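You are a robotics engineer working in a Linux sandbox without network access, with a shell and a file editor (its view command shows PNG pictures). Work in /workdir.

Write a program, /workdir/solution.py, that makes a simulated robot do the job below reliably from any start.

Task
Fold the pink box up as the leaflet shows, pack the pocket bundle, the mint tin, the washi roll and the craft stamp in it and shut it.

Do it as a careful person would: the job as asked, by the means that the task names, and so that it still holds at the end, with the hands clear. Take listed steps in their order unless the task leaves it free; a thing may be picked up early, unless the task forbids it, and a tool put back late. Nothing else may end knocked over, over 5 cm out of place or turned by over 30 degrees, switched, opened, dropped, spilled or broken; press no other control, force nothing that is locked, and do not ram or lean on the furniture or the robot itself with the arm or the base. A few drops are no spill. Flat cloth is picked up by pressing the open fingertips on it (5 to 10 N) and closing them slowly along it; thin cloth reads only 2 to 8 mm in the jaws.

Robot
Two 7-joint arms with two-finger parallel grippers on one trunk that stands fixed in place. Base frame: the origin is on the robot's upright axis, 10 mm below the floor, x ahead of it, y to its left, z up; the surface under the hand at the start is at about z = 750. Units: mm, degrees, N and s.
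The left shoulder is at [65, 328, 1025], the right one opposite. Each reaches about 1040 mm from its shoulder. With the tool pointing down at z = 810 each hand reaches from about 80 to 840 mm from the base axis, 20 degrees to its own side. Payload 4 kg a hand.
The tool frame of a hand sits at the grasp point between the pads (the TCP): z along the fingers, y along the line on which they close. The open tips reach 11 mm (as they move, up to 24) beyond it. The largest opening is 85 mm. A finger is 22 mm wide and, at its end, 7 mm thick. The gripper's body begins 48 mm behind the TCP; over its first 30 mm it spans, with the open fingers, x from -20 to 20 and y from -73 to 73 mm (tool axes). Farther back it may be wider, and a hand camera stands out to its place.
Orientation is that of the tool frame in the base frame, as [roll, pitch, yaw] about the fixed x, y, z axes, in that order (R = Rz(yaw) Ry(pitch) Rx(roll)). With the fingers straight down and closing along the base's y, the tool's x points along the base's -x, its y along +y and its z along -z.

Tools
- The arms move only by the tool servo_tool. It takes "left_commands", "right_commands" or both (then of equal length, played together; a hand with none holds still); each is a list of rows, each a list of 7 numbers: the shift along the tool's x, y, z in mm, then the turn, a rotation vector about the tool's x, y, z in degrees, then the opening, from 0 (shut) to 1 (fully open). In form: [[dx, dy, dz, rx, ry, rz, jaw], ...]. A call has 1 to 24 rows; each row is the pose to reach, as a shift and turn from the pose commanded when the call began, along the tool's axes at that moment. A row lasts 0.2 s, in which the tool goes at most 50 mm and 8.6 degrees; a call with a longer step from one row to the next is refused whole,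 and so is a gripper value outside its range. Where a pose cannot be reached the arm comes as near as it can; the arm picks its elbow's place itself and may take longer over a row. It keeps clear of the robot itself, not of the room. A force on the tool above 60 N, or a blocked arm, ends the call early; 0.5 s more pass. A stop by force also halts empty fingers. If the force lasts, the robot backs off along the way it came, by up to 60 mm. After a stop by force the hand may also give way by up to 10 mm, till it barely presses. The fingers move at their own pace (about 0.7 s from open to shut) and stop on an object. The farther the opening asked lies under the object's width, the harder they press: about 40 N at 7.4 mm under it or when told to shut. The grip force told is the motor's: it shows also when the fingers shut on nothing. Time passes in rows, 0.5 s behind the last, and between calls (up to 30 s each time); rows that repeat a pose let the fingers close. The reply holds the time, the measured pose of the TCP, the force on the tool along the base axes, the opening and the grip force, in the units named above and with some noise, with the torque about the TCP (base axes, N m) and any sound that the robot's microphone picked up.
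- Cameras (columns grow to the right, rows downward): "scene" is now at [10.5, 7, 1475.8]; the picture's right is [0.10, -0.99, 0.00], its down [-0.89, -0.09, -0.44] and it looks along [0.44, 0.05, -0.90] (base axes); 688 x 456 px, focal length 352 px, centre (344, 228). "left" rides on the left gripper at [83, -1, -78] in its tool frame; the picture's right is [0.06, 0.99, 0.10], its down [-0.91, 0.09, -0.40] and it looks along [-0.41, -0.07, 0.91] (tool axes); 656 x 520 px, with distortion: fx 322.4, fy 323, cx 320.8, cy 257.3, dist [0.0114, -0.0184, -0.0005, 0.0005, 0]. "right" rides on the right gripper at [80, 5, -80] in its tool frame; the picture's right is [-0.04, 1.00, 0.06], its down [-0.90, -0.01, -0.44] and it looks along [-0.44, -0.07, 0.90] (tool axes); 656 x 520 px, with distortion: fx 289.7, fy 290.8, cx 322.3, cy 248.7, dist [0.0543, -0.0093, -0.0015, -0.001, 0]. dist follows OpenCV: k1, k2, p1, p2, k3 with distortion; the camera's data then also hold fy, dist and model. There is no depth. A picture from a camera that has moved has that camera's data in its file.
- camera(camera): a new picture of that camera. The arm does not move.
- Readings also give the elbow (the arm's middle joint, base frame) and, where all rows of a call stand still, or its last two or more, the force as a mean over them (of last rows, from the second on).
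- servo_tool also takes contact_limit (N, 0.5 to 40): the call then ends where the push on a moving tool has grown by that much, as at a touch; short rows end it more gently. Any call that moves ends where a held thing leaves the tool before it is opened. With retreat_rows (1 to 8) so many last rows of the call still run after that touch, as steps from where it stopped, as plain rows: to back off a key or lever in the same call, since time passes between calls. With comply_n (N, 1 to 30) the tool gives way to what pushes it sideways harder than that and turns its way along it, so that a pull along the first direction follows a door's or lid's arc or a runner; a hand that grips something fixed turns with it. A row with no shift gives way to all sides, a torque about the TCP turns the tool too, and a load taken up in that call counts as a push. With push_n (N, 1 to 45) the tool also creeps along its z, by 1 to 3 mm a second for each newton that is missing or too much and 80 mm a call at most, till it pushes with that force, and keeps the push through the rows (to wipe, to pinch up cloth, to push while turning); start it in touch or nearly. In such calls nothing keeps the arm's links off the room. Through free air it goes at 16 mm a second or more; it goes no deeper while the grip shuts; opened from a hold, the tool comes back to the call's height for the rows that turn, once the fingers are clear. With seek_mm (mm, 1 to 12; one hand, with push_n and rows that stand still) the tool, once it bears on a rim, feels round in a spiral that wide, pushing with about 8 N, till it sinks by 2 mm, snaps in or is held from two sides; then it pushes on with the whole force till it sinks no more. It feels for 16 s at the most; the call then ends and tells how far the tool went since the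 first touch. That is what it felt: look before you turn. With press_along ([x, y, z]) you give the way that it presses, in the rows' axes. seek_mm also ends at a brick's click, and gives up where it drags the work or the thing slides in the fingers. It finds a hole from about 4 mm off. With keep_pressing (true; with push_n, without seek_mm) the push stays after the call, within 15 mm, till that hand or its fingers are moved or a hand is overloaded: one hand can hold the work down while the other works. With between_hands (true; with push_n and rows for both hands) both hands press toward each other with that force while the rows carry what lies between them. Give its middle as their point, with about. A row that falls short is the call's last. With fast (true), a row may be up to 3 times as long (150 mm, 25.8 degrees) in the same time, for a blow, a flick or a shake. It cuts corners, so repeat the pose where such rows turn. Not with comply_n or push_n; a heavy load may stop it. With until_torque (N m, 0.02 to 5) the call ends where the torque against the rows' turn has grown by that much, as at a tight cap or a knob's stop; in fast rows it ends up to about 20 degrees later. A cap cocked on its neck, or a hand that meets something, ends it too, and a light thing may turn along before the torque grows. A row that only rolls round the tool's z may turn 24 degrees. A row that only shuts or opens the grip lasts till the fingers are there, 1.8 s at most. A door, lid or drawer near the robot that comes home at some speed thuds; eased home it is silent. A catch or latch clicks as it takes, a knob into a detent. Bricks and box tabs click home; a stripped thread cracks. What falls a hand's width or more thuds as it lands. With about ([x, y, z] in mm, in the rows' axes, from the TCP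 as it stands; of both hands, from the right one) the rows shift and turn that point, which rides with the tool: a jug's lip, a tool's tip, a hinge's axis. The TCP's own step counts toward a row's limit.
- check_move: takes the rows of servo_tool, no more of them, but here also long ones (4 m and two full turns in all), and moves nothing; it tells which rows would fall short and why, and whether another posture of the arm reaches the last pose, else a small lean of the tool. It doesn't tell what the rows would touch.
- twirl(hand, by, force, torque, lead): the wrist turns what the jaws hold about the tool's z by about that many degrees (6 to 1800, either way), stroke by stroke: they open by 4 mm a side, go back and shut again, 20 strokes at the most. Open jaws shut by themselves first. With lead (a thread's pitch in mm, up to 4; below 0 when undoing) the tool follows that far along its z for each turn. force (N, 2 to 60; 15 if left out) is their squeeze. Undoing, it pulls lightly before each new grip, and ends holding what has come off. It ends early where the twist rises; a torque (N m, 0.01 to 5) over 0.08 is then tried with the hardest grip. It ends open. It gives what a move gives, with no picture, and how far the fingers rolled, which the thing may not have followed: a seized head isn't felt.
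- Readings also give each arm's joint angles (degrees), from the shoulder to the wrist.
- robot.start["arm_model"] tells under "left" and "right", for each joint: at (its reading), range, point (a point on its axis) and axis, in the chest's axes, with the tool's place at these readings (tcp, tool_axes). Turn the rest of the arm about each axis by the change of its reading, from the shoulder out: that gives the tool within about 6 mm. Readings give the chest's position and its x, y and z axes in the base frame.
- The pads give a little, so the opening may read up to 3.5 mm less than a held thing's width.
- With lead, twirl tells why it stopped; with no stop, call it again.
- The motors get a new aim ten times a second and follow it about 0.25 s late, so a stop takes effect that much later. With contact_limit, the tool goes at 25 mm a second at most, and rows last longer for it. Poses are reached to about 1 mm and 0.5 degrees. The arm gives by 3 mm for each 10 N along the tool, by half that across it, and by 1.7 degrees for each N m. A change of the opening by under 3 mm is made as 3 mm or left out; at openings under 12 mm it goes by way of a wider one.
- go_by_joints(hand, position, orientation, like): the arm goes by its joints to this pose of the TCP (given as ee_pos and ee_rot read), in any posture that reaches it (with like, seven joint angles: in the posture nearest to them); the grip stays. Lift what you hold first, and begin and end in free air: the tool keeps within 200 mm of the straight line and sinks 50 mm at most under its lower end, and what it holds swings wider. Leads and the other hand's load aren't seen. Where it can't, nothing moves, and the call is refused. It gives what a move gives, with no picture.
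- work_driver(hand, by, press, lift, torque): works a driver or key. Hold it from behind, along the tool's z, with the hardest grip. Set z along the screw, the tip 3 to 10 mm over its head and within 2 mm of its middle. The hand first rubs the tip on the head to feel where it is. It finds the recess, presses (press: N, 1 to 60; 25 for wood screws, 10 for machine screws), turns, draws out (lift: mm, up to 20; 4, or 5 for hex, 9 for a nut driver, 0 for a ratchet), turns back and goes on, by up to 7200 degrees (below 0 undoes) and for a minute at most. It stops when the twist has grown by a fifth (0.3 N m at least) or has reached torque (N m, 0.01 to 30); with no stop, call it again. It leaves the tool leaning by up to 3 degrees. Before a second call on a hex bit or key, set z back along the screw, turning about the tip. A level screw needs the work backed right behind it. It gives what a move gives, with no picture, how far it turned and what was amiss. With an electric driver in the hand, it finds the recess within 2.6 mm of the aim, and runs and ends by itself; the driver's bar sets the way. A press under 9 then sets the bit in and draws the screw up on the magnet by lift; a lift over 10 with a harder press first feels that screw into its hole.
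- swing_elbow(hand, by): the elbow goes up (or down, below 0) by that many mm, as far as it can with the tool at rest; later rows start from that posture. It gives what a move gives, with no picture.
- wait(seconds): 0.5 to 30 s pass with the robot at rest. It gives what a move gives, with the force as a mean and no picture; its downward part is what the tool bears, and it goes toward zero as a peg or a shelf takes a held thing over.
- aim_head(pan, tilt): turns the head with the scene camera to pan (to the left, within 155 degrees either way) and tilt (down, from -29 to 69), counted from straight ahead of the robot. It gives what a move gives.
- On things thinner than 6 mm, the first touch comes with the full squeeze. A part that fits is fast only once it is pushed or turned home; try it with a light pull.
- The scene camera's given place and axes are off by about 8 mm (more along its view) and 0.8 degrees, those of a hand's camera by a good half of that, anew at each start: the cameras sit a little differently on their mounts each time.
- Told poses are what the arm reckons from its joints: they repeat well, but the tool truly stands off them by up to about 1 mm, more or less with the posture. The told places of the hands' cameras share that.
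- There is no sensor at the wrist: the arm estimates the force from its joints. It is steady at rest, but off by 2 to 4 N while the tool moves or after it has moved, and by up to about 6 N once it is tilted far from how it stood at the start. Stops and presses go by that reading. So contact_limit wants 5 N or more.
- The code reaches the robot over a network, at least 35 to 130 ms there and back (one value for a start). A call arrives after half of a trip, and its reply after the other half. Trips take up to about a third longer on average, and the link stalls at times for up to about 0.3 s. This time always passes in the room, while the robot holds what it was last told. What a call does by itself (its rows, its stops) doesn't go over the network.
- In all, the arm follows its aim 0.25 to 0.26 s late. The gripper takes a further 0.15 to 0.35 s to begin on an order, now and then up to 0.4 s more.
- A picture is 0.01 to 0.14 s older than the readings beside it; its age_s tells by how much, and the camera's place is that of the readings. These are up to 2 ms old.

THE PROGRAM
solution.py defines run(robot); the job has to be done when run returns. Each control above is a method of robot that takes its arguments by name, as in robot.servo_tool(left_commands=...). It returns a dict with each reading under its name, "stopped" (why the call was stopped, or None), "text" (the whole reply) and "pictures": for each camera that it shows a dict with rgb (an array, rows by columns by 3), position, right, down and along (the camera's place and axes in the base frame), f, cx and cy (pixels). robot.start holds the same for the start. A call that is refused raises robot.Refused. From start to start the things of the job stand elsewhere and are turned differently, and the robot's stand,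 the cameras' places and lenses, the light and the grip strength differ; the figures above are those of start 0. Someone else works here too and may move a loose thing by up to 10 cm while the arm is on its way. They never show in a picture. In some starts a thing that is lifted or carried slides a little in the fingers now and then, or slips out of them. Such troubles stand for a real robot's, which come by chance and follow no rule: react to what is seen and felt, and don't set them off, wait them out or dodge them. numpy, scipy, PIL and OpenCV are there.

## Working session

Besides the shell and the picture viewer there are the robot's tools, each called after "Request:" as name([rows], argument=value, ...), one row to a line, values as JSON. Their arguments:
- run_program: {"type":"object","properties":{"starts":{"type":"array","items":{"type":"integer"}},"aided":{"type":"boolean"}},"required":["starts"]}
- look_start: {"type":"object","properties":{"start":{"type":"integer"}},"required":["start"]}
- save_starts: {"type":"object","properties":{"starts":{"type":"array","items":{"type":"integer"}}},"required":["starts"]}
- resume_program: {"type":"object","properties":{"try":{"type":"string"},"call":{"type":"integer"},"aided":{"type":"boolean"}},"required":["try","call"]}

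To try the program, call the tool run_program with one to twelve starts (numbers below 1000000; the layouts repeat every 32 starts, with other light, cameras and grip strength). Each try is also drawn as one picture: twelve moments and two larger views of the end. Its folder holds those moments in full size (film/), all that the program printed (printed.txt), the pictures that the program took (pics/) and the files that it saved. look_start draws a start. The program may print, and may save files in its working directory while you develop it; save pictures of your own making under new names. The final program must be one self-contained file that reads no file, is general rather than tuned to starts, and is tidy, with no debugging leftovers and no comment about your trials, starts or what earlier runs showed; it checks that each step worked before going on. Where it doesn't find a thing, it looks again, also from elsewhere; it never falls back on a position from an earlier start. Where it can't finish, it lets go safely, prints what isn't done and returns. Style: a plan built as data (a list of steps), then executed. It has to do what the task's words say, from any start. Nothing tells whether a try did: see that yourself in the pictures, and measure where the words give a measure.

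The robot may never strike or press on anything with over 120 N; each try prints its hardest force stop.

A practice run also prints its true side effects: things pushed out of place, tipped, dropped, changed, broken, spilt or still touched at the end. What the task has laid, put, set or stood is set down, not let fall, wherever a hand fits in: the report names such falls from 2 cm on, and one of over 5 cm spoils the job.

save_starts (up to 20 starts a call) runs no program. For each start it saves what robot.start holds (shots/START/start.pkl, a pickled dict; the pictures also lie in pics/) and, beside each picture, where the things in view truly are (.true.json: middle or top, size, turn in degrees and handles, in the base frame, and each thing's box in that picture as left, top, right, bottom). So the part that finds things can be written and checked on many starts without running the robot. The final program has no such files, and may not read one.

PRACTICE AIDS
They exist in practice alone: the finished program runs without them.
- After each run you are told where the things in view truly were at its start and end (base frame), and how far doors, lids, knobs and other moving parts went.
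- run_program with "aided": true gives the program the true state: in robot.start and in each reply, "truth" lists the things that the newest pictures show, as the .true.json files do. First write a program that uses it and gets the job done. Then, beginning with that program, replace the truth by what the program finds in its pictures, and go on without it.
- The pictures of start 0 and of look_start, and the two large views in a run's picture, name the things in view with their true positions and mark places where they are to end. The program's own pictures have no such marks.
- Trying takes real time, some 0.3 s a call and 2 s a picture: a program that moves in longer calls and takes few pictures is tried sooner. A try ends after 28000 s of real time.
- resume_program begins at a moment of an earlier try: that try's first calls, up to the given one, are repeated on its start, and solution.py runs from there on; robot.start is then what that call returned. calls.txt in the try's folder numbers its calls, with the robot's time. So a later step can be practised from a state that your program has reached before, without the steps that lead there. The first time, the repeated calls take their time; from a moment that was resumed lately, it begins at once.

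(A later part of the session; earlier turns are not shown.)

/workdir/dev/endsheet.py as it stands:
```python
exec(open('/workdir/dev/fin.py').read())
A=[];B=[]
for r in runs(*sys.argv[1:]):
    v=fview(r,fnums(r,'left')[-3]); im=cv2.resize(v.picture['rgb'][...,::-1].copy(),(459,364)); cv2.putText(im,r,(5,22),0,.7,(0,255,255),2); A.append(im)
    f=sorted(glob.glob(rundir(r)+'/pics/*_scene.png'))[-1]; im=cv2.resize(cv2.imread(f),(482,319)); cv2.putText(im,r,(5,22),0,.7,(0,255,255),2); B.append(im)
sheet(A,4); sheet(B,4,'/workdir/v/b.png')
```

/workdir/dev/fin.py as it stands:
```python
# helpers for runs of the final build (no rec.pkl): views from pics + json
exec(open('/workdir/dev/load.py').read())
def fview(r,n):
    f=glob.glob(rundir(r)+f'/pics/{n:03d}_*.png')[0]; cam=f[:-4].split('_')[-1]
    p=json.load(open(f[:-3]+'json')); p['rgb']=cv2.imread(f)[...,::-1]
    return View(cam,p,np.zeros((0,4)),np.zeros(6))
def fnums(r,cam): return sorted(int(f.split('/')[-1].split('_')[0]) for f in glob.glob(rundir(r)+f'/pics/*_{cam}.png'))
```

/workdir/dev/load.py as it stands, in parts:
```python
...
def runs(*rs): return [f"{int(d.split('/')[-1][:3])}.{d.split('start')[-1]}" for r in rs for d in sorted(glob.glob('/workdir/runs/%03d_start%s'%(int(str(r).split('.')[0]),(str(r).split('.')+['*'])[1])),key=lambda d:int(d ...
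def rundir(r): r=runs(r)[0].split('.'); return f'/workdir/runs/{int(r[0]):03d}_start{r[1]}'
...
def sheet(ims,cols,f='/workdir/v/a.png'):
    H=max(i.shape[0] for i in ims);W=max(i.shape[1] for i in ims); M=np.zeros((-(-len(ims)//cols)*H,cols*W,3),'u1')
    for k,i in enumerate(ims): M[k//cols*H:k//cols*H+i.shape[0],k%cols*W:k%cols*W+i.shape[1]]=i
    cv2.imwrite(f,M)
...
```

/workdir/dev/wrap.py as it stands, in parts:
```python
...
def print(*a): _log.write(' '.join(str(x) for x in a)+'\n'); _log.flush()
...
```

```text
truly, at the end (base frame, mm): pink box middle [373.0, -49.0, 751.0], turned -176.0 degrees; pink box inside top [373.0, -51.0, 753.0], turned -176.0 degrees; pink box wall top middle [367.0, 24.0, 800.0], turned to 90.9 degrees (shut 90.0, open 0.0); pink box front wall middle [367.0, 27.0, 776.0], turned to 89.4 degrees (shut 90.0, open 0.0); pink box lid flap middle [368.0, 16.0, 781.0], turned to 87.2 degrees (shut 90.0, open 0.0); pink box back wall middle [378.0, -127.0, 776.0], turned to 87.4 degrees (shut 90.0, open 0.0); pink box inner wall middle [367.0, 20.0, 776.0], turned to 88.2 degrees (shut 90.0, open 0.0); pink box left back ear middle [432.0, -119.0, 776.0], turned to 89.5 degrees (shut 90.0, open 0.0); pink box lid middle [373.0, -57.0, 801.0], turned to 92.4 degrees (shut 90.0, open 0.0); pink box right lid wing middle [298.0, -59.0, 782.0], turned to 96.3 degrees (shut 90.0, open 0.0); pink box right side middle [291.0, -56.0, 776.0], turned to 89.7 degrees (shut 90.0, open 0.0); pink box left lid wing middle [450.0, -48.0, 782.0], turned to 89.5 degrees (shut 90.0, open 0.0); pink box left side middle [454.0, -43.0, 776.0], turned to 89.7 degrees (shut 90.0, open 0.0); leaflet middle [707.0, -197.0, 883.0], turned -88.0 degrees
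truly, parts that move: pink box front wall turns from 90 (shut) to 0 (open) degrees: -0 at the start, -0.1 to 91.6 on the way, 89.4 at the end; pink box wall top turns from 90 (shut) to 0 (open) degrees: -0 at the start, -0.1 to 94.1 on the way, 90.9 at the end; pink box inner wall turns from 90 (shut) to 0 (open) degrees: 0 at the start, 0 to 120.9 on the way, 88.2 at the end; pink box left front ear turns from 90 (shut) to 0 (open) degrees: -0 at the start, -24.5 to 158.3 on the way, 89.6 at the end; pink box right front ear turns from 90 (shut) to 0 (open) degrees: -0 at the start, -26.3 to 160 on the way, 89.6 at the end; pink box left side turns from 90 (shut) to 0 (open) degrees: -0 at the start, -0 to 144.9 on the way, 89.7 at the end; pink box right side turns from 90 (shut) to 0 (open) degrees: -0 at the start, -0 to 145.6 on the way, 89.7 at the end; pink box back wall turns from 90 (shut) to 0 (open) degrees: -0 at the start, -0.1 to 90.5 on the way, 87.4 at the end
done: clear the view
done: find the flat box
done: lay it square
done: check the cameras
done: fold the near side up
done: make room behind
done: fold the far side up
done: fold the far back ear in
done: fold the near back ear in
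done: fold the far front ear in
done: fold the near front ear in
done: raise the front wall
done: roll it over till its tabs catch
done: draw the lid into reach
done: fold the near wing up
done: make room behind the lid
done: fold the far wing up
done: fold the flap up
done: raise the back wall
done: look for the things
done: pack the pocket bundle
done: pack the mint tin
pack the washi roll: a move was stopped (stopped in row 8 (left hand): the held thing left the tool; the commanded pose is now the measured one)
done: pack the washi roll
done: pack the craft stamp
done: shut the lid

start 8338: the program ran to its end; ended at 822 s after 432 calls; force stops 0; side effects: none; picture: runs/089_start8338/film.png
truly, at the start (base frame, mm): pink box middle [416.0, -175.0, 748.0], turned 136.0 degrees; pocket bundle middle [453.0, 220.0, 756.0], turned 31.0 degrees; pink box inside top [414.0, -177.0, 749.0], turned 136.0 degrees; mint tin middle [403.0, 104.0, 757.0], turned -10.0 degrees; washi roll middle [539.0, 145.0, 756.0], turned 4.0 degrees; craft stamp middle [533.0, 240.0, 756.0], turned 89.0 degrees; pink box left back ear middle [421.0, -322.0, 748.0], turned to 0.0 degrees (shut 90.0, open 0.0); pink box left side middle [492.0, -250.0, 748.0], turned to -0.0 degrees (shut 90.0, open 0.0); leaflet middle [698.0, -199.0, 879.0], turned -95.0 degrees; pink box left lid wing middle [344.0, -386.0, 748.0], turned to 0.0 degrees (shut 90.0, open 0.0); pink box left front ear middle [563.0, -176.0, 748.0], turned to -0.0 degrees (shut 90.0, open 0.0); pink box back wall middle [345.0, -248.0, 748.0], turned to -0.0 degrees (shut 90.0, open 0.0); pink box lid middle [278.0, -316.0, 748.0], turned to -0.0 degrees (shut 90.0, open 0.0); pink box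 front wall middle [486.0, -103.0, 748.0], turned to -0.0 degrees (shut 90.0, open 0.0); pink box wall top middle [506.0, -83.0, 748.0], turned to -0.0 degrees (shut 90.0, open 0.0); pink box inner wall middle [525.0, -63.0, 748.0], turned to 0.0 degrees (shut 90.0, open 0.0)
truly, at the end (base frame, mm): pink box middle [392.0, -50.0, 748.0], turned 173.0 degrees; pink box inside top [392.0, -52.0, 749.0], turned 173.0 degrees; pink box wall top middle [401.0, 23.0, 797.0], turned to 90.4 degrees (shut 90.0, open 0.0); pink box front wall middle [401.0, 26.0, 772.0], turned to 89.4 degrees (shut 90.0, open 0.0); pink box lid flap middle [400.0, 15.0, 777.0], turned to 87.2 degrees (shut 90.0, open 0.0); pink box inner wall middle [401.0, 19.0, 772.0], turned to 88.8 degrees (shut 90.0, open 0.0); pink box back wall middle [382.0, -127.0, 772.0], turned to 87.4 degrees (shut 90.0, open 0.0); pink box lid middle [391.0, -57.0, 797.0], turned to 92.4 degrees (shut 90.0, open 0.0); pink box right lid wing middle [317.0, -45.0, 778.0], turned to 95.3 degrees (shut 90.0, open 0.0); pink box right side middle [311.0, -40.0, 772.0], turned to 89.7 degrees (shut 90.0, open 0.0); pink box left lid wing middle [468.0, -64.0, 778.0], turned to 89.7 degrees (shut 90.0, open 0.0); pink box left side middle [473.0, -60.0, 772.0], turned to 89.7 degrees (shut 90.0, open 0.0); leaflet middle [698.0, -199.0, 879.0], turned -95.0 degrees
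truly, parts that move: pink box left back ear turns from 90 (shut) to 0 (open) degrees: 0 at the start, -20.7 to 160.5 on the way, 89.7 at the end; pink box left side turns from 90 (shut) to 0 (open) degrees: -0 at the start, -0 to 143.5 on the way, 89.7 at the end; pink box left lid wing turns from 90 (shut) to 0 (open) degrees: 0 at the start, 0 to 163.9 on the way, 89.7 at the end; pink box left front ear turns from 90 (shut) to 0 (open) degrees: -0 at the start, -20.7 to 156.6 on the way, 89.6 at the end; pink box back wall turns from 90 (shut) to 0 (open) degrees: -0 at the start, -0.1 to 90.5 on the way, 87.4 at the end; pink box lid turns from 90 (shut) to 0 (open) degrees: -0 at the start, -0.4 to 92.4 on the way, 92.4 at the end; pink box front wall turns from 90 (shut) to 0 (open) degrees: -0 at the start, -0.1 to 92.8 on the way, 89.4 at the end; pink box wall top turns from 90 (shut) to 0 (open) degrees: -0 at the start, -0.1 to 93.9 on the way, 90.4 at the end
done: clear the view
done: find the flat box
done: lay it square
done: check the cameras
done: fold the near side up
done: make room behind
done: fold the far side up
done: fold the far back ear in
done: fold the near back ear in
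done: fold the far front ear in
done: fold the near front ear in
done: raise the front wall
done: roll it over till its tabs catch
done: draw the lid into reach
done: fold the near wing up
done: make room behind the lid
done: fold the far wing up
done: fold the flap up
done: raise the back wall
done: look for the things
done: pack the pocket bundle
done: pack the mint tin
done: pack the washi roll
done: pack the craft stamp
done: shut the lid

start 8659: the program ran to its end; ended at 930 s after 445 calls; force stops 0; side effects: none; picture: runs/089_start8659/film.png
truly, at the start (base frame, mm): pink box middle [527.0, -198.0, 740.0], turned -172.0 degrees; pocket bundle middle [489.0, 51.0, 748.0], turned -89.0 degrees; pink box inside top [527.0, -199.0, 742.0], turned -172.0 degrees; mint tin middle [459.0, 198.0, 748.0], turned -20.0 degrees; washi roll middle [556.0, 186.0, 748.0], turned 3.0 degrees; craft stamp middle [557.0, 80.0, 749.0], turned -87.0 degrees; pink box right front ear middle [408.0, -111.0, 740.0], turned to -0.0 degrees (shut 90.0, open 0.0); pink box right side middle [422.0, -212.0, 740.0], turned to -0.0 degrees (shut 90.0, open 0.0); pink box front wall middle [513.0, -97.0, 740.0], turned to -0.0 degrees (shut 90.0, open 0.0); pink box wall top middle [509.0, -70.0, 740.0], turned to -0.0 degrees (shut 90.0, open 0.0); pink box inner wall middle [505.0, -42.0, 740.0], turned to 0.0 degrees (shut 90.0, open 0.0); pink box right back ear middle [436.0, -312.0, 740.0], turned to 0.0 degrees (shut 90.0, open 0.0); pink box back wall middle [541.0, -298.0, 740.0], turned to -0.0 degrees (shut 90.0, open 0.0); pink box left front ear middle [618.0, -81.0, 740.0], turned to -0.0 degrees (shut 90.0, open 0.0); pink box left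 side middle [632.0, -183.0, 740.0], turned to -0.0 degrees (shut 90.0, open 0.0); pink box left back ear middle [646.0, -283.0, 740.0], turned to 0.0 degrees (shut 90.0, open 0.0)
truly, at the end (base frame, mm): pink box middle [454.0, -98.0, 740.0], turned 179.0 degrees; pink box inside top [454.0, -100.0, 742.0], turned 179.0 degrees; pink box wall top middle [455.0, -25.0, 789.0], turned to 90.9 degrees (shut 90.0, open 0.0); pink box front wall middle [455.0, -22.0, 765.0], turned to 89.4 degrees (shut 90.0, open 0.0); pink box inner wall middle [455.0, -29.0, 765.0], turned to 88.3 degrees (shut 90.0, open 0.0); pink box back wall middle [452.0, -176.0, 765.0], turned to 87.6 degrees (shut 90.0, open 0.0); pink box lid flap middle [455.0, -33.0, 764.0], turned to 85.3 degrees (shut 90.0, open 0.0); pink box left back ear middle [507.0, -173.0, 765.0], turned to 89.4 degrees (shut 90.0, open 0.0); pink box lid middle [454.0, -105.0, 787.0], turned to 94.4 degrees (shut 90.0, open 0.0); pink box right lid wing middle [377.0, -101.0, 768.0], turned to 89.9 degrees (shut 90.0, open 0.0); pink box right side middle [372.0, -97.0, 765.0], turned to 89.7 degrees (shut 90.0, open 0.0); pink box left lid wing middle [529.0, -104.0, 768.0], turned to 97.0 degrees (shut 90.0, open 0.0); pink box left side middle [536.0, -100.0, 765.0], turned to 89.7 degrees (shut 90.0, open 0.0); leaflet middle [849.0, -276.0, 872.0], turned -102.0 degrees
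truly, parts that move: pink box right front ear turns from 90 (shut) to 0 (open) degrees: -0 at the start, -23.7 to 159.4 on the way, 90 at the end; pink box right side turns from 90 (shut) to 0 (open) degrees: -0 at the start, -0 to 144.6 on the way, 89.7 at the end; pink box front wall turns from 90 (shut) to 0 (open) degrees: -0 at the start, -0.1 to 92.7 on the way, 89.4 at the end; pink box wall top turns from 90 (shut) to 0 (open) degrees: -0 at the start, -0.1 to 94.1 on the way, 90.9 at the end; pink box inner wall turns from 90 (shut) to 0 (open) degrees: 0 at the start, 0 to 124.1 on the way, 88.3 at the end; pink box right back ear turns from 90 (shut) to 0 (open) degrees: 0 at the start, -23.7 to 158.9 on the way, 89.5 at the end; pink box back wall turns from 90 (shut) to 0 (open) degrees: -0 at the start, -0.1 to 90.5 on the way, 87.6 at the end; pink box left front ear turns from 90 (shut) to 0 (open) degrees: -0 at the start, -20.5 to 158 on the way, 89.6 at the end
done: clear the view
done: find the flat box
done: lay it square
done: check the cameras
done: fold the near side up
done: make room behind
done: fold the far side up
done: fold the far back ear in
done: fold the near back ear in
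done: fold the far front ear in
done: fold the near front ear in
done: raise the front wall
done: roll it over till its tabs catch
done: draw the lid into reach
done: fold the near wing up
done: make room behind the lid
done: fold the far wing up
done: fold the flap up
done: raise the back wall
done: look for the things
done: pack the pocket bundle
done: pack the mint tin
done: pack the washi roll
done: pack the craft stamp
done: shut the lid

start 8980: the program ran to its end; ended at 838 s after 423 calls; force stops 0; side effects: none; picture: runs/089_start8980/film.png
truly, at the start (base frame, mm): pink box middle [447.0, -158.0, 732.0], turned -170.0 degrees; pocket bundle middle [391.0, 189.0, 740.0], turned 92.0 degrees; pink box inside top [448.0, -160.0, 733.0], turned -170.0 degrees; mint tin middle [520.0, 134.0, 740.0], turned -40.0 degrees; washi roll middle [393.0, 102.0, 739.0], turned 13.0 degrees; craft stamp middle [511.0, 237.0, 740.0], turned 80.0 degrees; pink box left side middle [552.0, -139.0, 732.0], turned to -0.0 degrees (shut 90.0, open 0.0); pink box left back ear middle [569.0, -238.0, 732.0], turned to 0.0 degrees (shut 90.0, open 0.0); pink box back wall middle [465.0, -258.0, 732.0], turned to -0.0 degrees (shut 90.0, open 0.0); pink box left front ear middle [534.0, -38.0, 732.0], turned to -0.0 degrees (shut 90.0, open 0.0); pink box front wall middle [429.0, -58.0, 732.0], turned to -0.0 degrees (shut 90.0, open 0.0); pink box wall top middle [425.0, -31.0, 732.0], turned to -0.0 degrees (shut 90.0, open 0.0); pink box right side middle [343.0, -177.0, 732.0], turned to -0.0 degrees (shut 90.0, open 0.0); pink box left lid wing middle [577.0, -338.0, 732.0], turned to 0.0 degrees (shut 90.0, open 0.0); pink box inner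 wall middle [420.0, -4.0, 732.0], turned to 0.0 degrees (shut 90.0, open 0.0); pink box lid middle [482.0, -352.0, 732.0], turned to 0.0 degrees (shut 90.0, open 0.0)
truly, at the end (base frame, mm): pink box middle [455.0, -54.0, 732.0], turned 179.0 degrees; pink box inside top [455.0, -56.0, 733.0], turned 179.0 degrees; pink box wall top middle [457.0, 20.0, 781.0], turned to 90.6 degrees (shut 90.0, open 0.0); pink box front wall middle [457.0, 23.0, 756.0], turned to 89.4 degrees (shut 90.0, open 0.0); pink box lid flap middle [456.0, 11.0, 761.0], turned to 87.2 degrees (shut 90.0, open 0.0); pink box inner wall middle [457.0, 16.0, 756.0], turned to 88.6 degrees (shut 90.0, open 0.0); pink box back wall middle [454.0, -132.0, 756.0], turned to 87.4 degrees (shut 90.0, open 0.0); pink box left back ear middle [508.0, -128.0, 756.0], turned to 89.4 degrees (shut 90.0, open 0.0); pink box lid middle [455.0, -61.0, 781.0], turned to 92.4 degrees (shut 90.0, open 0.0); pink box right lid wing middle [378.0, -57.0, 762.0], turned to 90.2 degrees (shut 90.0, open 0.0); pink box right side middle [374.0, -53.0, 756.0], turned to 89.7 degrees (shut 90.0, open 0.0); pink box left lid wing middle [530.0, -59.0, 762.0], turned to 96.0 degrees (shut 90.0, open 0.0); pink box left side middle [537.0, -55.0, 756.0], turned to 89.7 degrees (shut 90.0, open 0.0); leaflet middle [813.0, -89.0, 863.0], turned -78.0 degrees
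truly, parts that move: pink box left side turns from 90 (shut) to 0 (open) degrees: -0 at the start, -0 to 144.1 on the way, 89.7 at the end; pink box left back ear turns from 90 (shut) to 0 (open) degrees: 0 at the start, -22.2 to 158.2 on the way, 89.4 at the end; pink box back wall turns from 90 (shut) to 0 (open) degrees: -0 at the start, -0.1 to 90.5 on the way, 87.4 at the end; pink box left front ear turns from 90 (shut) to 0 (open) degrees: -0 at the start, -22.2 to 157.3 on the way, 89.6 at the end; pink box front wall turns from 90 (shut) to 0 (open) degrees: -0 at the start, -0.1 to 92.5 on the way, 89.4 at the end; pink box wall top turns from 90 (shut) to 0 (open) degrees: -0 at the start, -0.1 to 94 on the way, 90.6 at the end; pink box right side turns from 90 (shut) to 0 (open) degrees: -0 at the start, -0 to 143.9 on the way, 89.7 at the end; pink box left lid wing turns from 90 (shut) to 0 (open) degrees: 0 at the start, 0 to 166.3 on the way, 96 at the end
done: clear the view
done: find the flat box
done: lay it square
done: check the cameras
done: fold the near side up
done: make room behind
done: fold the far side up
done: fold the far back ear in
done: fold the near back ear in
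done: fold the far front ear in
done: fold the near front ear in
done: raise the front wall
done: roll it over till its tabs catch
done: draw the lid into reach
done: fold the near wing up
done: make room behind the lid
done: fold the far wing up
done: fold the flap up
done: raise the back wall
done: look for the things
done: pack the pocket bundle
done: pack the mint tin
done: pack the washi roll
done: pack the craft stamp
done: shut the lid

start 9301: the program ran to its end; ended at 891 s after 440 calls; force stops 0; side effects: none; picture: runs/089_start9301/film.png
truly, at the start (base frame, mm): pink box middle [416.0, -172.0, 747.0], turned 177.0 degrees; pocket bundle middle [392.0, 211.0, 755.0], turned 126.0 degrees; pink box inside top [416.0, -174.0, 749.0], turned 177.0 degrees; mint tin middle [368.0, 126.0, 757.0], turned 10.0 degrees; washi roll middle [523.0, 84.0, 755.0], turned 19.0 degrees; craft stamp middle [487.0, 272.0, 756.0], turned 93.0 degrees; pink box left side middle [522.0, -177.0, 747.0], turned to -0.0 degrees (shut 90.0, open 0.0); pink box left front ear middle [527.0, -75.0, 747.0], turned to -0.0 degrees (shut 90.0, open 0.0); pink box front wall middle [421.0, -71.0, 747.0], turned to -0.0 degrees (shut 90.0, open 0.0); pink box left back ear middle [517.0, -278.0, 747.0], turned to 0.0 degrees (shut 90.0, open 0.0); pink box wall top middle [423.0, -43.0, 747.0], turned to -0.0 degrees (shut 90.0, open 0.0); pink box inner wall middle [424.0, -15.0, 747.0], turned to 0.0 degrees (shut 90.0, open 0.0); leaflet middle [774.0, -195.0, 879.0], turned -104.0 degrees; pink box back wall middle [411.0, -273.0, 747.0], turned to -0.0 degrees (shut 90.0, open 0.0); pink box right side middle [310.0, -167.0, 747.0], turned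 to -0.0 degrees (shut 90.0, open 0.0); pink box right front ear middle [315.0, -64.0, 747.0], turned to -0.0 degrees (shut 90.0, open 0.0)
truly, at the end (base frame, mm): pink box middle [413.0, -78.0, 747.0], turned -178.0 degrees; pink box inside top [413.0, -79.0, 749.0], turned -178.0 degrees; pink box wall top middle [410.0, -4.0, 796.0], turned to 90.8 degrees (shut 90.0, open 0.0); pink box front wall middle [410.0, -1.0, 772.0], turned to 89.4 degrees (shut 90.0, open 0.0); pink box lid flap middle [411.0, -13.0, 778.0], turned to 87.5 degrees (shut 90.0, open 0.0); pink box inner wall middle [410.0, -8.0, 772.0], turned to 88.4 degrees (shut 90.0, open 0.0); pink box back wall middle [415.0, -155.0, 772.0], turned to 87.4 degrees (shut 90.0, open 0.0); pink box lid middle [413.0, -85.0, 797.0], turned to 92.1 degrees (shut 90.0, open 0.0); pink box right lid wing middle [337.0, -84.0, 778.0], turned to 94.3 degrees (shut 90.0, open 0.0); pink box right side middle [331.0, -80.0, 772.0], turned to 89.6 degrees (shut 90.0, open 0.0); pink box left side middle [494.0, -75.0, 772.0], turned to 89.7 degrees (shut 90.0, open 0.0); leaflet middle [774.0, -195.0, 879.0], turned -104.0 degrees
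truly, parts that move: pink box left side turns from 90 (shut) to 0 (open) degrees: -0 at the start, -0 to 143.8 on the way, 89.7 at the end; pink box left front ear turns from 90 (shut) to 0 (open) degrees: -0 at the start, -21.4 to 156.6 on the way, 89.6 at the end; pink box front wall turns from 90 (shut) to 0 (open) degrees: -0 at the start, -0.1 to 92.7 on the way, 89.4 at the end; pink box left back ear turns from 90 (shut) to 0 (open) degrees: 0 at the start, -21.4 to 159.7 on the way, 89.8 at the end; pink box wall top turns from 90 (shut) to 0 (open) degrees: -0 at the start, -0.3 to 93.9 on the way, 90.8 at the end; pink box inner wall turns from 90 (shut) to 0 (open) degrees: 0 at the start, 0 to 122 on the way, 88.4 at the end; pink box back wall turns from 90 (shut) to 0 (open) degrees: -0 at the start, -0.1 to 90.6 on the way, 87.4 at the end; pink box right side turns from 90 (shut) to 0 (open) degrees: -0 at the start, -0 to 142.5 on the way, 89.6 at the end
done: clear the view
done: find the flat box
done: lay it square
done: check the cameras
done: fold the near side up
done: make room behind
done: fold the far side up
done: fold the far back ear in
done: fold the near back ear in
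done: fold the far front ear in
done: fold the near front ear in
done: raise the front wall
done: roll it over till its tabs catch
done: draw the lid into reach
done: fold the near wing up
done: make room behind the lid
done: fold the far wing up
done: fold the flap up
done: raise the back wall
done: look for the things
done: pack the pocket bundle
done: pack the mint tin
done: pack the washi roll
done: pack the craft stamp
done: shut the lid
```

```bash
cd /workdir && python3 dev/endsheet.py 89 && python3 - <<'E'
import cv2,numpy as np
a=cv2.imread('v/a.png');b=cv2.imread('v/b.png')
a=cv2.resize(a,(1400,int(a.shape[0]*1400/a.shape[1])),interpolation=cv2.INTER_AREA);b=cv2.resize(b,(1400,int(b.shape[0]*1400/b.shape[1])),interpolation=cv2.INTER_AREA)
cv2.imwrite('v/a.png',np.vstack([a,b]))
E
for s in 8017 8659 9301; do ls runs/089_start$s/pics/*.png | tail -48 | sed 's/.*\///;s/.png//;s/_left/l/;s/_right/r/;s/_scene/s/' | tr '\n' ' '; echo; done
```

```text
332r 334s 335l 339s 340l 341r 348s 349l 350r 357s 358l 359r 361s 363l 366l 371s 372l 378l 380l 382l 385l 391s 392l 398l 400l 403l 416l 418l 420l 422l 424l 426l 434s 435l 441l 443l 446l 451s 452l 458l 461s 462l 463r 479r 482r 483s 484l 485r 
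327r 329s 330l 334s 335l 336r 343s 344l 345r 352s 353l 354r 356s 358l 360l 363l 368s 369l 375l 377l 380l 385s 386l 392l 394l 397l 402s 403l 409l 411l 414l 420l 423l 425l 427l 429l 431l 441s 442l 448l 451s 452l 453r 469r 472r 473s 474l 475r 
321l 322r 324s 325l 329s 330l 331r 338s 339l 340r 348s 349l 350r 352s 354l 357l 363l 365l 369l 371l 373l 375l 383s 384l 390l 392l 395l 400s 401l 407l 409l 412l 417s 418l 424l 426l 429l 434s 435l 441l 444s 445l 446r 462r 465r 466s 467l 468r 
```

View /workdir/v/a.png

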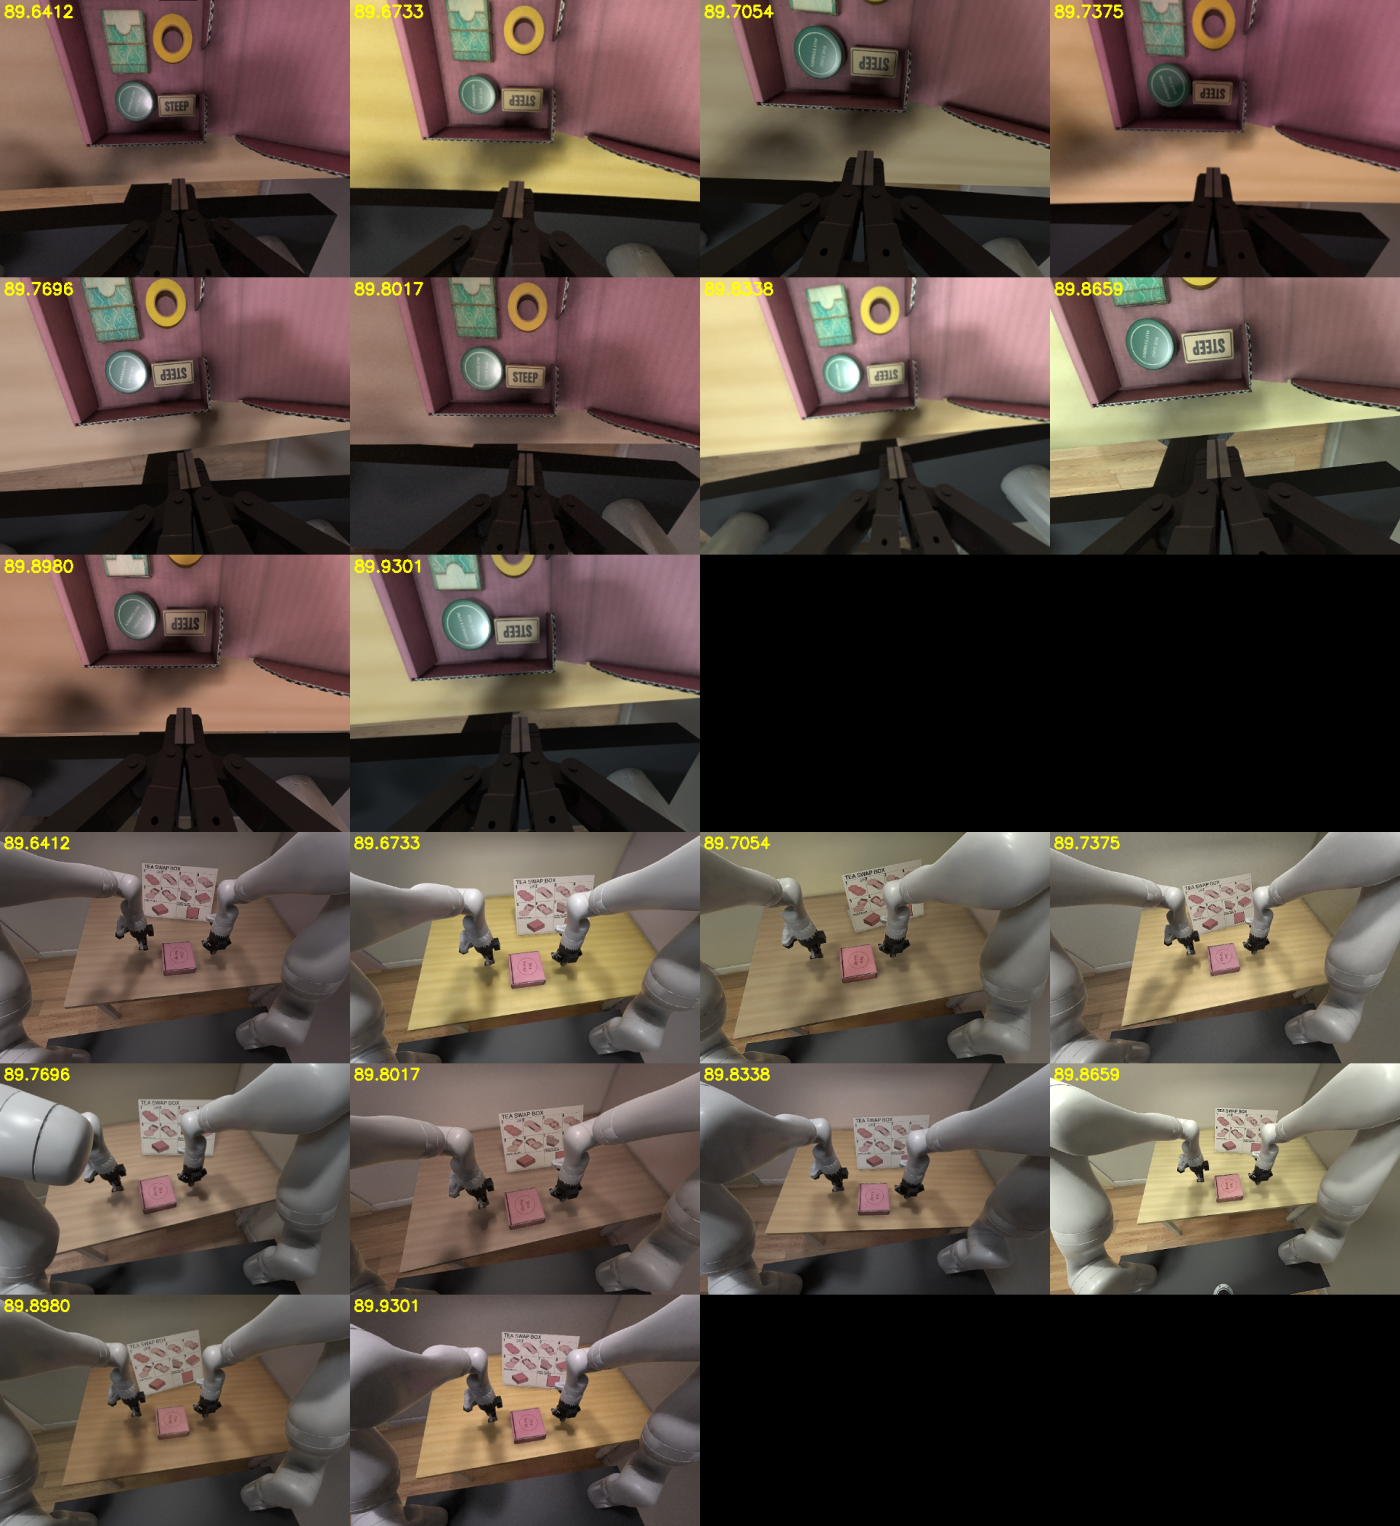

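```bash
cd /workdir && cmp solution.py dev/solution_088.py && cat > /tmp/t.py <<'E'
exec(open('/workdir/dev/fin.py').read())
ims=[]
for r,N in (('89.8659',(411,414,420,423)),('89.9301',(354,357,363,365))):
    for n in N:
        im=cv2.resize(fview(r,n).picture['rgb'][...,::-1].copy(),(394,312)); cv2.putText(im,f'{r} {n}',(5,20),0,.6,(0,255,255),2); ims.append(im)
sheet(ims,4)
for r in runs(88,89):
    F=[f.split('/')[-1][:-4] for f in sorted(glob.glob(rundir(r)+'/pics/*.png'))]
    s=''.join(f.split('_')[1][0] for f in F)[:-8]; print(r,s[s.rindex('r')+1:])
E
python3 /tmp/t.py
```

```text
88.2012 slllsllllsllllsllllsll
88.2305 sllsllllsllllsllllsll
88.2626 sllslllllsllllsllllsll
88.2947 sllslllllsllllsllllsll
88.3268 slllsllllsllllsllllsll
88.3589 sllslllllsllllsllllsll
88.3910 sllslllllsllllsllllsll
88.4231 sllslllllsllllsllllsll
88.4552 slllsllllsllllsllllsll
88.4873 sllsllllsllllsllllsll
88.5194 sllsllllllllllsllllsllllsll
88.5515 slllllllslllsllllsllllsllllsll
89.6412 sllsllllsllllsllllsll
89.6733 slllsllllsllllsllllsll
89.7054 sllslllllsllllsllllsll
89.7375 sllsllllsllllsllllsll
89.7696 sllsllllsllllllllllsllllsll
89.8017 sllslllllsllllllllllsllllsll
89.8338 sllsllllsllllsllllsll
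89.8659 slllsllllsllllsllllllllllsll
89.8980 slllsllllsllllsllllsll
89.9301 sllllllllsllllsllllsllllsll
```

View /workdir/v/a.png

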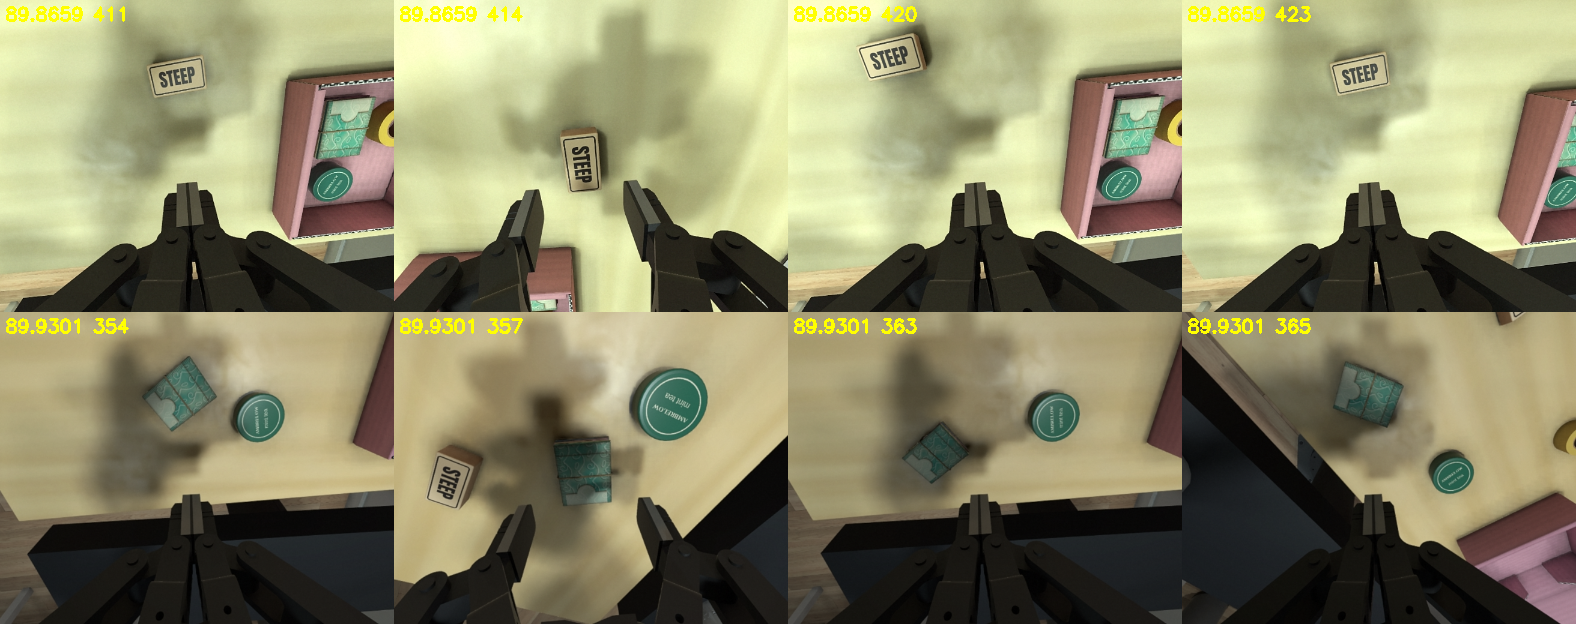

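Request:
run_program(starts=[9622,9943,10264,10585,10906,11227,11869,12190,12511,12832])

```text
start 9622: the program ran to its end; ended at 841 s after 432 calls; force stops 0; side effects: none; picture: runs/090_start9622/film.png
truly, at the start (base frame, mm): pink box middle [467.0, -257.0, 738.0], turned -160.0 degrees; pocket bundle middle [568.0, 218.0, 746.0], turned 97.0 degrees; pink box inside top [467.0, -259.0, 739.0], turned -160.0 degrees; mint tin middle [567.0, 91.0, 746.0], turned 19.0 degrees; washi roll middle [458.0, 91.0, 745.0], turned -10.0 degrees; craft stamp middle [505.0, 218.0, 746.0], turned 68.0 degrees; pink box back wall middle [502.0, -352.0, 738.0], turned to -0.0 degrees (shut 90.0, open 0.0); pink box left side middle [566.0, -220.0, 738.0], turned to -0.0 degrees (shut 90.0, open 0.0); pink box front wall middle [431.0, -162.0, 738.0], turned to -0.0 degrees (shut 90.0, open 0.0); pink box right side middle [367.0, -295.0, 738.0], turned to -0.0 degrees (shut 90.0, open 0.0); pink box left back ear middle [601.0, -315.0, 738.0], turned to 0.0 degrees (shut 90.0, open 0.0); pink box wall top middle [421.0, -136.0, 738.0], turned to -0.0 degrees (shut 90.0, open 0.0); pink box left front ear middle [530.0, -124.0, 738.0], turned to -0.0 degrees (shut 90.0, open 0.0); pink box right back ear middle [403.0, -389.0, 738.0], turned to 0.0 degrees (shut 90.0, open 0.0); pink box right front ear middle [331.0, -199.0, 738.0], turned to -0.0 degrees (shut 90.0, open 0.0); pink box inner wall middle [412.0, -111.0, 738.0], turned to 0.0 degrees (shut 90.0, open 0.0)
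truly, at the end (base frame, mm): pink box middle [438.0, -66.0, 738.0], turned 172.0 degrees; pink box inside top [438.0, -68.0, 739.0], turned 172.0 degrees; pink box wall top middle [449.0, 7.0, 787.0], turned to 91.1 degrees (shut 90.0, open 0.0); pink box front wall middle [449.0, 10.0, 762.0], turned to 89.4 degrees (shut 90.0, open 0.0); pink box lid flap middle [448.0, -1.0, 766.0], turned to 87.0 degrees (shut 90.0, open 0.0); pink box inner wall middle [448.0, 3.0, 762.0], turned to 88.1 degrees (shut 90.0, open 0.0); pink box back wall middle [428.0, -143.0, 762.0], turned to 87.4 degrees (shut 90.0, open 0.0); pink box left back ear middle [482.0, -146.0, 762.0], turned to 89.5 degrees (shut 90.0, open 0.0); pink box lid middle [437.0, -73.0, 787.0], turned to 92.6 degrees (shut 90.0, open 0.0); pink box right lid wing middle [364.0, -59.0, 768.0], turned to 96.6 degrees (shut 90.0, open 0.0); pink box right side middle [358.0, -55.0, 762.0], turned to 89.7 degrees (shut 90.0, open 0.0); pink box left lid wing middle [514.0, -81.0, 768.0], turned to 89.2 degrees (shut 90.0, open 0.0); pink box left side middle [519.0, -77.0, 762.0], turned to 89.7 degrees (shut 90.0, open 0.0)
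truly, parts that move: pink box back wall turns from 90 (shut) to 0 (open) degrees: -0 at the start, -0.1 to 90.5 on the way, 87.4 at the end; pink box left side turns from 90 (shut) to 0 (open) degrees: -0 at the start, -0 to 144 on the way, 89.7 at the end; pink box front wall turns from 90 (shut) to 0 (open) degrees: -0 at the start, -0.1 to 92.3 on the way, 89.4 at the end; pink box right side turns from 90 (shut) to 0 (open) degrees: -0 at the start, -0 to 144.8 on the way, 89.7 at the end; pink box left back ear turns from 90 (shut) to 0 (open) degrees: 0 at the start, -21.8 to 157.9 on the way, 89.5 at the end; pink box wall top turns from 90 (shut) to 0 (open) degrees: -0 at the start, -0.1 to 94 on the way, 91.1 at the end; pink box left front ear turns from 90 (shut) to 0 (open) degrees: -0 at the start, -21.8 to 158.6 on the way, 89.6 at the end; pink box right back ear turns from 90 (shut) to 0 (open) degrees: 0 at the start, -24.1 to 159.5 on the way, 89.4 at the end
done: clear the view
done: find the flat box
done: lay it square
done: check the cameras
done: fold the near side up
done: make room behind
done: fold the far side up
done: fold the far back ear in
done: fold the near back ear in
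done: fold the far front ear in
done: fold the near front ear in
done: raise the front wall
done: roll it over till its tabs catch
done: draw the lid into reach
done: fold the near wing up
done: make room behind the lid
done: fold the far wing up
done: fold the flap up
done: raise the back wall
done: look for the things
done: pack the pocket bundle
done: pack the mint tin
done: pack the washi roll
done: pack the craft stamp
done: shut the lid

start 9943: the program ran to its end; ended at 865 s after 427 calls; force stops 0; side effects: none; picture: runs/090_start9943/film.png
truly, at the start (base frame, mm): pink box middle [499.0, -379.0, 743.0], turned -162.0 degrees; pocket bundle middle [468.0, 99.0, 751.0], turned 156.0 degrees; pink box inside top [499.0, -380.0, 745.0], turned -162.0 degrees; mint tin middle [560.0, 25.0, 751.0], turned 3.0 degrees; washi roll middle [503.0, 164.0, 751.0], turned 44.0 degrees; craft stamp middle [393.0, 9.0, 752.0], turned 122.0 degrees; pink box front wall middle [468.0, -282.0, 743.0], turned to -0.0 degrees (shut 90.0, open 0.0); pink box wall top middle [460.0, -256.0, 743.0], turned to -0.0 degrees (shut 90.0, open 0.0); pink box inner wall middle [451.0, -229.0, 743.0], turned to 0.0 degrees (shut 90.0, open 0.0); pink box right front ear middle [367.0, -313.0, 743.0], turned to -0.0 degrees (shut 90.0, open 0.0); pink box left front ear middle [569.0, -249.0, 743.0], turned to -0.0 degrees (shut 90.0, open 0.0); pink box right side middle [398.0, -411.0, 743.0], turned to -0.0 degrees (shut 90.0, open 0.0); pink box left side middle [600.0, -347.0, 743.0], turned to -0.0 degrees (shut 90.0, open 0.0); pink box back wall middle [529.0, -475.0, 743.0], turned to -0.0 degrees (shut 90.0, open 0.0); pink box right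 back ear middle [428.0, -507.0, 743.0], turned to 0.0 degrees (shut 90.0, open 0.0); pink box left back ear middle [630.0, -443.0, 743.0], turned to 0.0 degrees (shut 90.0, open 0.0)
truly, at the end (base frame, mm): pink box middle [458.0, -148.0, 743.0], turned -180.0 degrees; pink box wall top middle [457.0, -75.0, 792.0], turned to 90.6 degrees (shut 90.0, open 0.0); pink box front wall middle [457.0, -72.0, 768.0], turned to 89.4 degrees (shut 90.0, open 0.0); pink box lid flap middle [458.0, -83.0, 774.0], turned to 87.6 degrees (shut 90.0, open 0.0); pink box inner wall middle [458.0, -79.0, 768.0], turned to 88.6 degrees (shut 90.0, open 0.0); pink box back wall middle [458.0, -226.0, 768.0], turned to 87.4 degrees (shut 90.0, open 0.0); pink box left back ear middle [512.0, -222.0, 768.0], turned to 89.4 degrees (shut 90.0, open 0.0); pink box lid middle [458.0, -156.0, 793.0], turned to 92.0 degrees (shut 90.0, open 0.0); pink box right lid wing middle [381.0, -153.0, 774.0], turned to 90.3 degrees (shut 90.0, open 0.0); pink box right side middle [376.0, -149.0, 768.0], turned to 89.7 degrees (shut 90.0, open 0.0); pink box left lid wing middle [532.0, -152.0, 774.0], turned to 97.5 degrees (shut 90.0, open 0.0); pink box left side middle [539.0, -148.0, 768.0], turned to 89.7 degrees (shut 90.0, open 0.0); leaflet middle [821.0, -221.0, 874.0], turned -105.0 degrees
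truly, parts that move: pink box front wall turns from 90 (shut) to 0 (open) degrees: -0 at the start, -0.1 to 93.2 on the way, 89.4 at the end; pink box wall top turns from 90 (shut) to 0 (open) degrees: -0 at the start, -0.1 to 94 on the way, 90.6 at the end; pink box inner wall turns from 90 (shut) to 0 (open) degrees: 0 at the start, 0 to 122.2 on the way, 88.6 at the end; pink box right front ear turns from 90 (shut) to 0 (open) degrees: -0 at the start, -22.5 to 158.8 on the way, 89.7 at the end; pink box left front ear turns from 90 (shut) to 0 (open) degrees: -0 at the start, -22.8 to 158.2 on the way, 89.6 at the end; pink box right side turns from 90 (shut) to 0 (open) degrees: -0 at the start, -0 to 144.2 on the way, 89.7 at the end; pink box left side turns from 90 (shut) to 0 (open) degrees: -0 at the start, -0 to 144.3 on the way, 89.7 at the end; pink box back wall turns from 90 (shut) to 0 (open) degrees: -0 at the start, -0.1 to 90.5 on the way, 87.4 at the end
done: clear the view
done: find the flat box
done: lay it square
done: check the cameras
done: fold the near side up
done: make room behind
done: fold the far side up
done: fold the far back ear in
done: fold the near back ear in
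done: fold the far front ear in
done: fold the near front ear in
done: raise the front wall
done: roll it over till its tabs catch
done: draw the lid into reach
done: fold the near wing up
done: make room behind the lid
done: fold the far wing up
done: fold the flap up
done: raise the back wall
done: look for the things
done: pack the pocket bundle
done: pack the mint tin
done: pack the washi roll
done: pack the craft stamp
done: shut the lid

start 10264: the program ran to its end; ended at 854 s after 436 calls; force stops 0; side effects: none; picture: runs/090_start10264/film.png
truly, at the start (base frame, mm): pink box middle [439.0, -307.0, 751.0], turned -175.0 degrees; pocket bundle middle [384.0, 89.0, 759.0], turned -67.0 degrees; pink box inside top [439.0, -308.0, 752.0], turned -175.0 degrees; mint tin middle [469.0, 164.0, 760.0], turned -9.0 degrees; washi roll middle [383.0, 189.0, 758.0], turned 40.0 degrees; craft stamp middle [498.0, 66.0, 759.0], turned -135.0 degrees; pink box left front ear middle [535.0, -195.0, 751.0], turned to -0.0 degrees (shut 90.0, open 0.0); pink box front wall middle [430.0, -206.0, 751.0], turned to -0.0 degrees (shut 90.0, open 0.0); pink box left side middle [544.0, -298.0, 751.0], turned to -0.0 degrees (shut 90.0, open 0.0); pink box wall top middle [427.0, -178.0, 751.0], turned to -0.0 degrees (shut 90.0, open 0.0); pink box inner wall middle [425.0, -151.0, 751.0], turned to 0.0 degrees (shut 90.0, open 0.0); pink box right front ear middle [324.0, -214.0, 751.0], turned to -0.0 degrees (shut 90.0, open 0.0); leaflet middle [749.0, -312.0, 882.0], turned -99.0 degrees; pink box left back ear middle [553.0, -398.0, 751.0], turned to 0.0 degrees (shut 90.0, open 0.0); pink box right side middle [333.0, -316.0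, 751.0], turned to -0.0 degrees (shut 90.0, open 0.0); pink box back wall middle [447.0, -408.0, 751.0], turned to -0.0 degrees (shut 90.0, open 0.0)
truly, at the end (base frame, mm): pink box middle [411.0, -100.0, 751.0], turned -176.0 degrees; pink box inside top [411.0, -101.0, 752.0], turned -176.0 degrees; pink box wall top middle [406.0, -26.0, 800.0], turned to 90.7 degrees (shut 90.0, open 0.0); pink box front wall middle [406.0, -23.0, 776.0], turned to 89.4 degrees (shut 90.0, open 0.0); pink box inner wall middle [406.0, -30.0, 776.0], turned to 88.5 degrees (shut 90.0, open 0.0); pink box lid flap middle [407.0, -34.0, 778.0], turned to 86.5 degrees (shut 90.0, open 0.0); pink box back wall middle [416.0, -177.0, 776.0], turned to 87.5 degrees (shut 90.0, open 0.0); pink box left back ear middle [469.0, -169.0, 776.0], turned to 89.5 degrees (shut 90.0, open 0.0); pink box lid middle [411.0, -107.0, 799.0], turned to 93.2 degrees (shut 90.0, open 0.0); pink box right lid wing middle [337.0, -108.0, 780.0], turned to 98.7 degrees (shut 90.0, open 0.0); pink box right side middle [329.0, -105.0, 776.0], turned to 89.7 degrees (shut 90.0, open 0.0); pink box left lid wing middle [488.0, -99.0, 780.0], turned to 89.6 degrees (shut 90.0, open 0.0); pink box left side middle [492.0, -94.0, 776.0], turned to 89.7 degrees (shut 90.0, open 0.0); leaflet middle [749.0, -312.0, 882.0], turned -99.0 degrees
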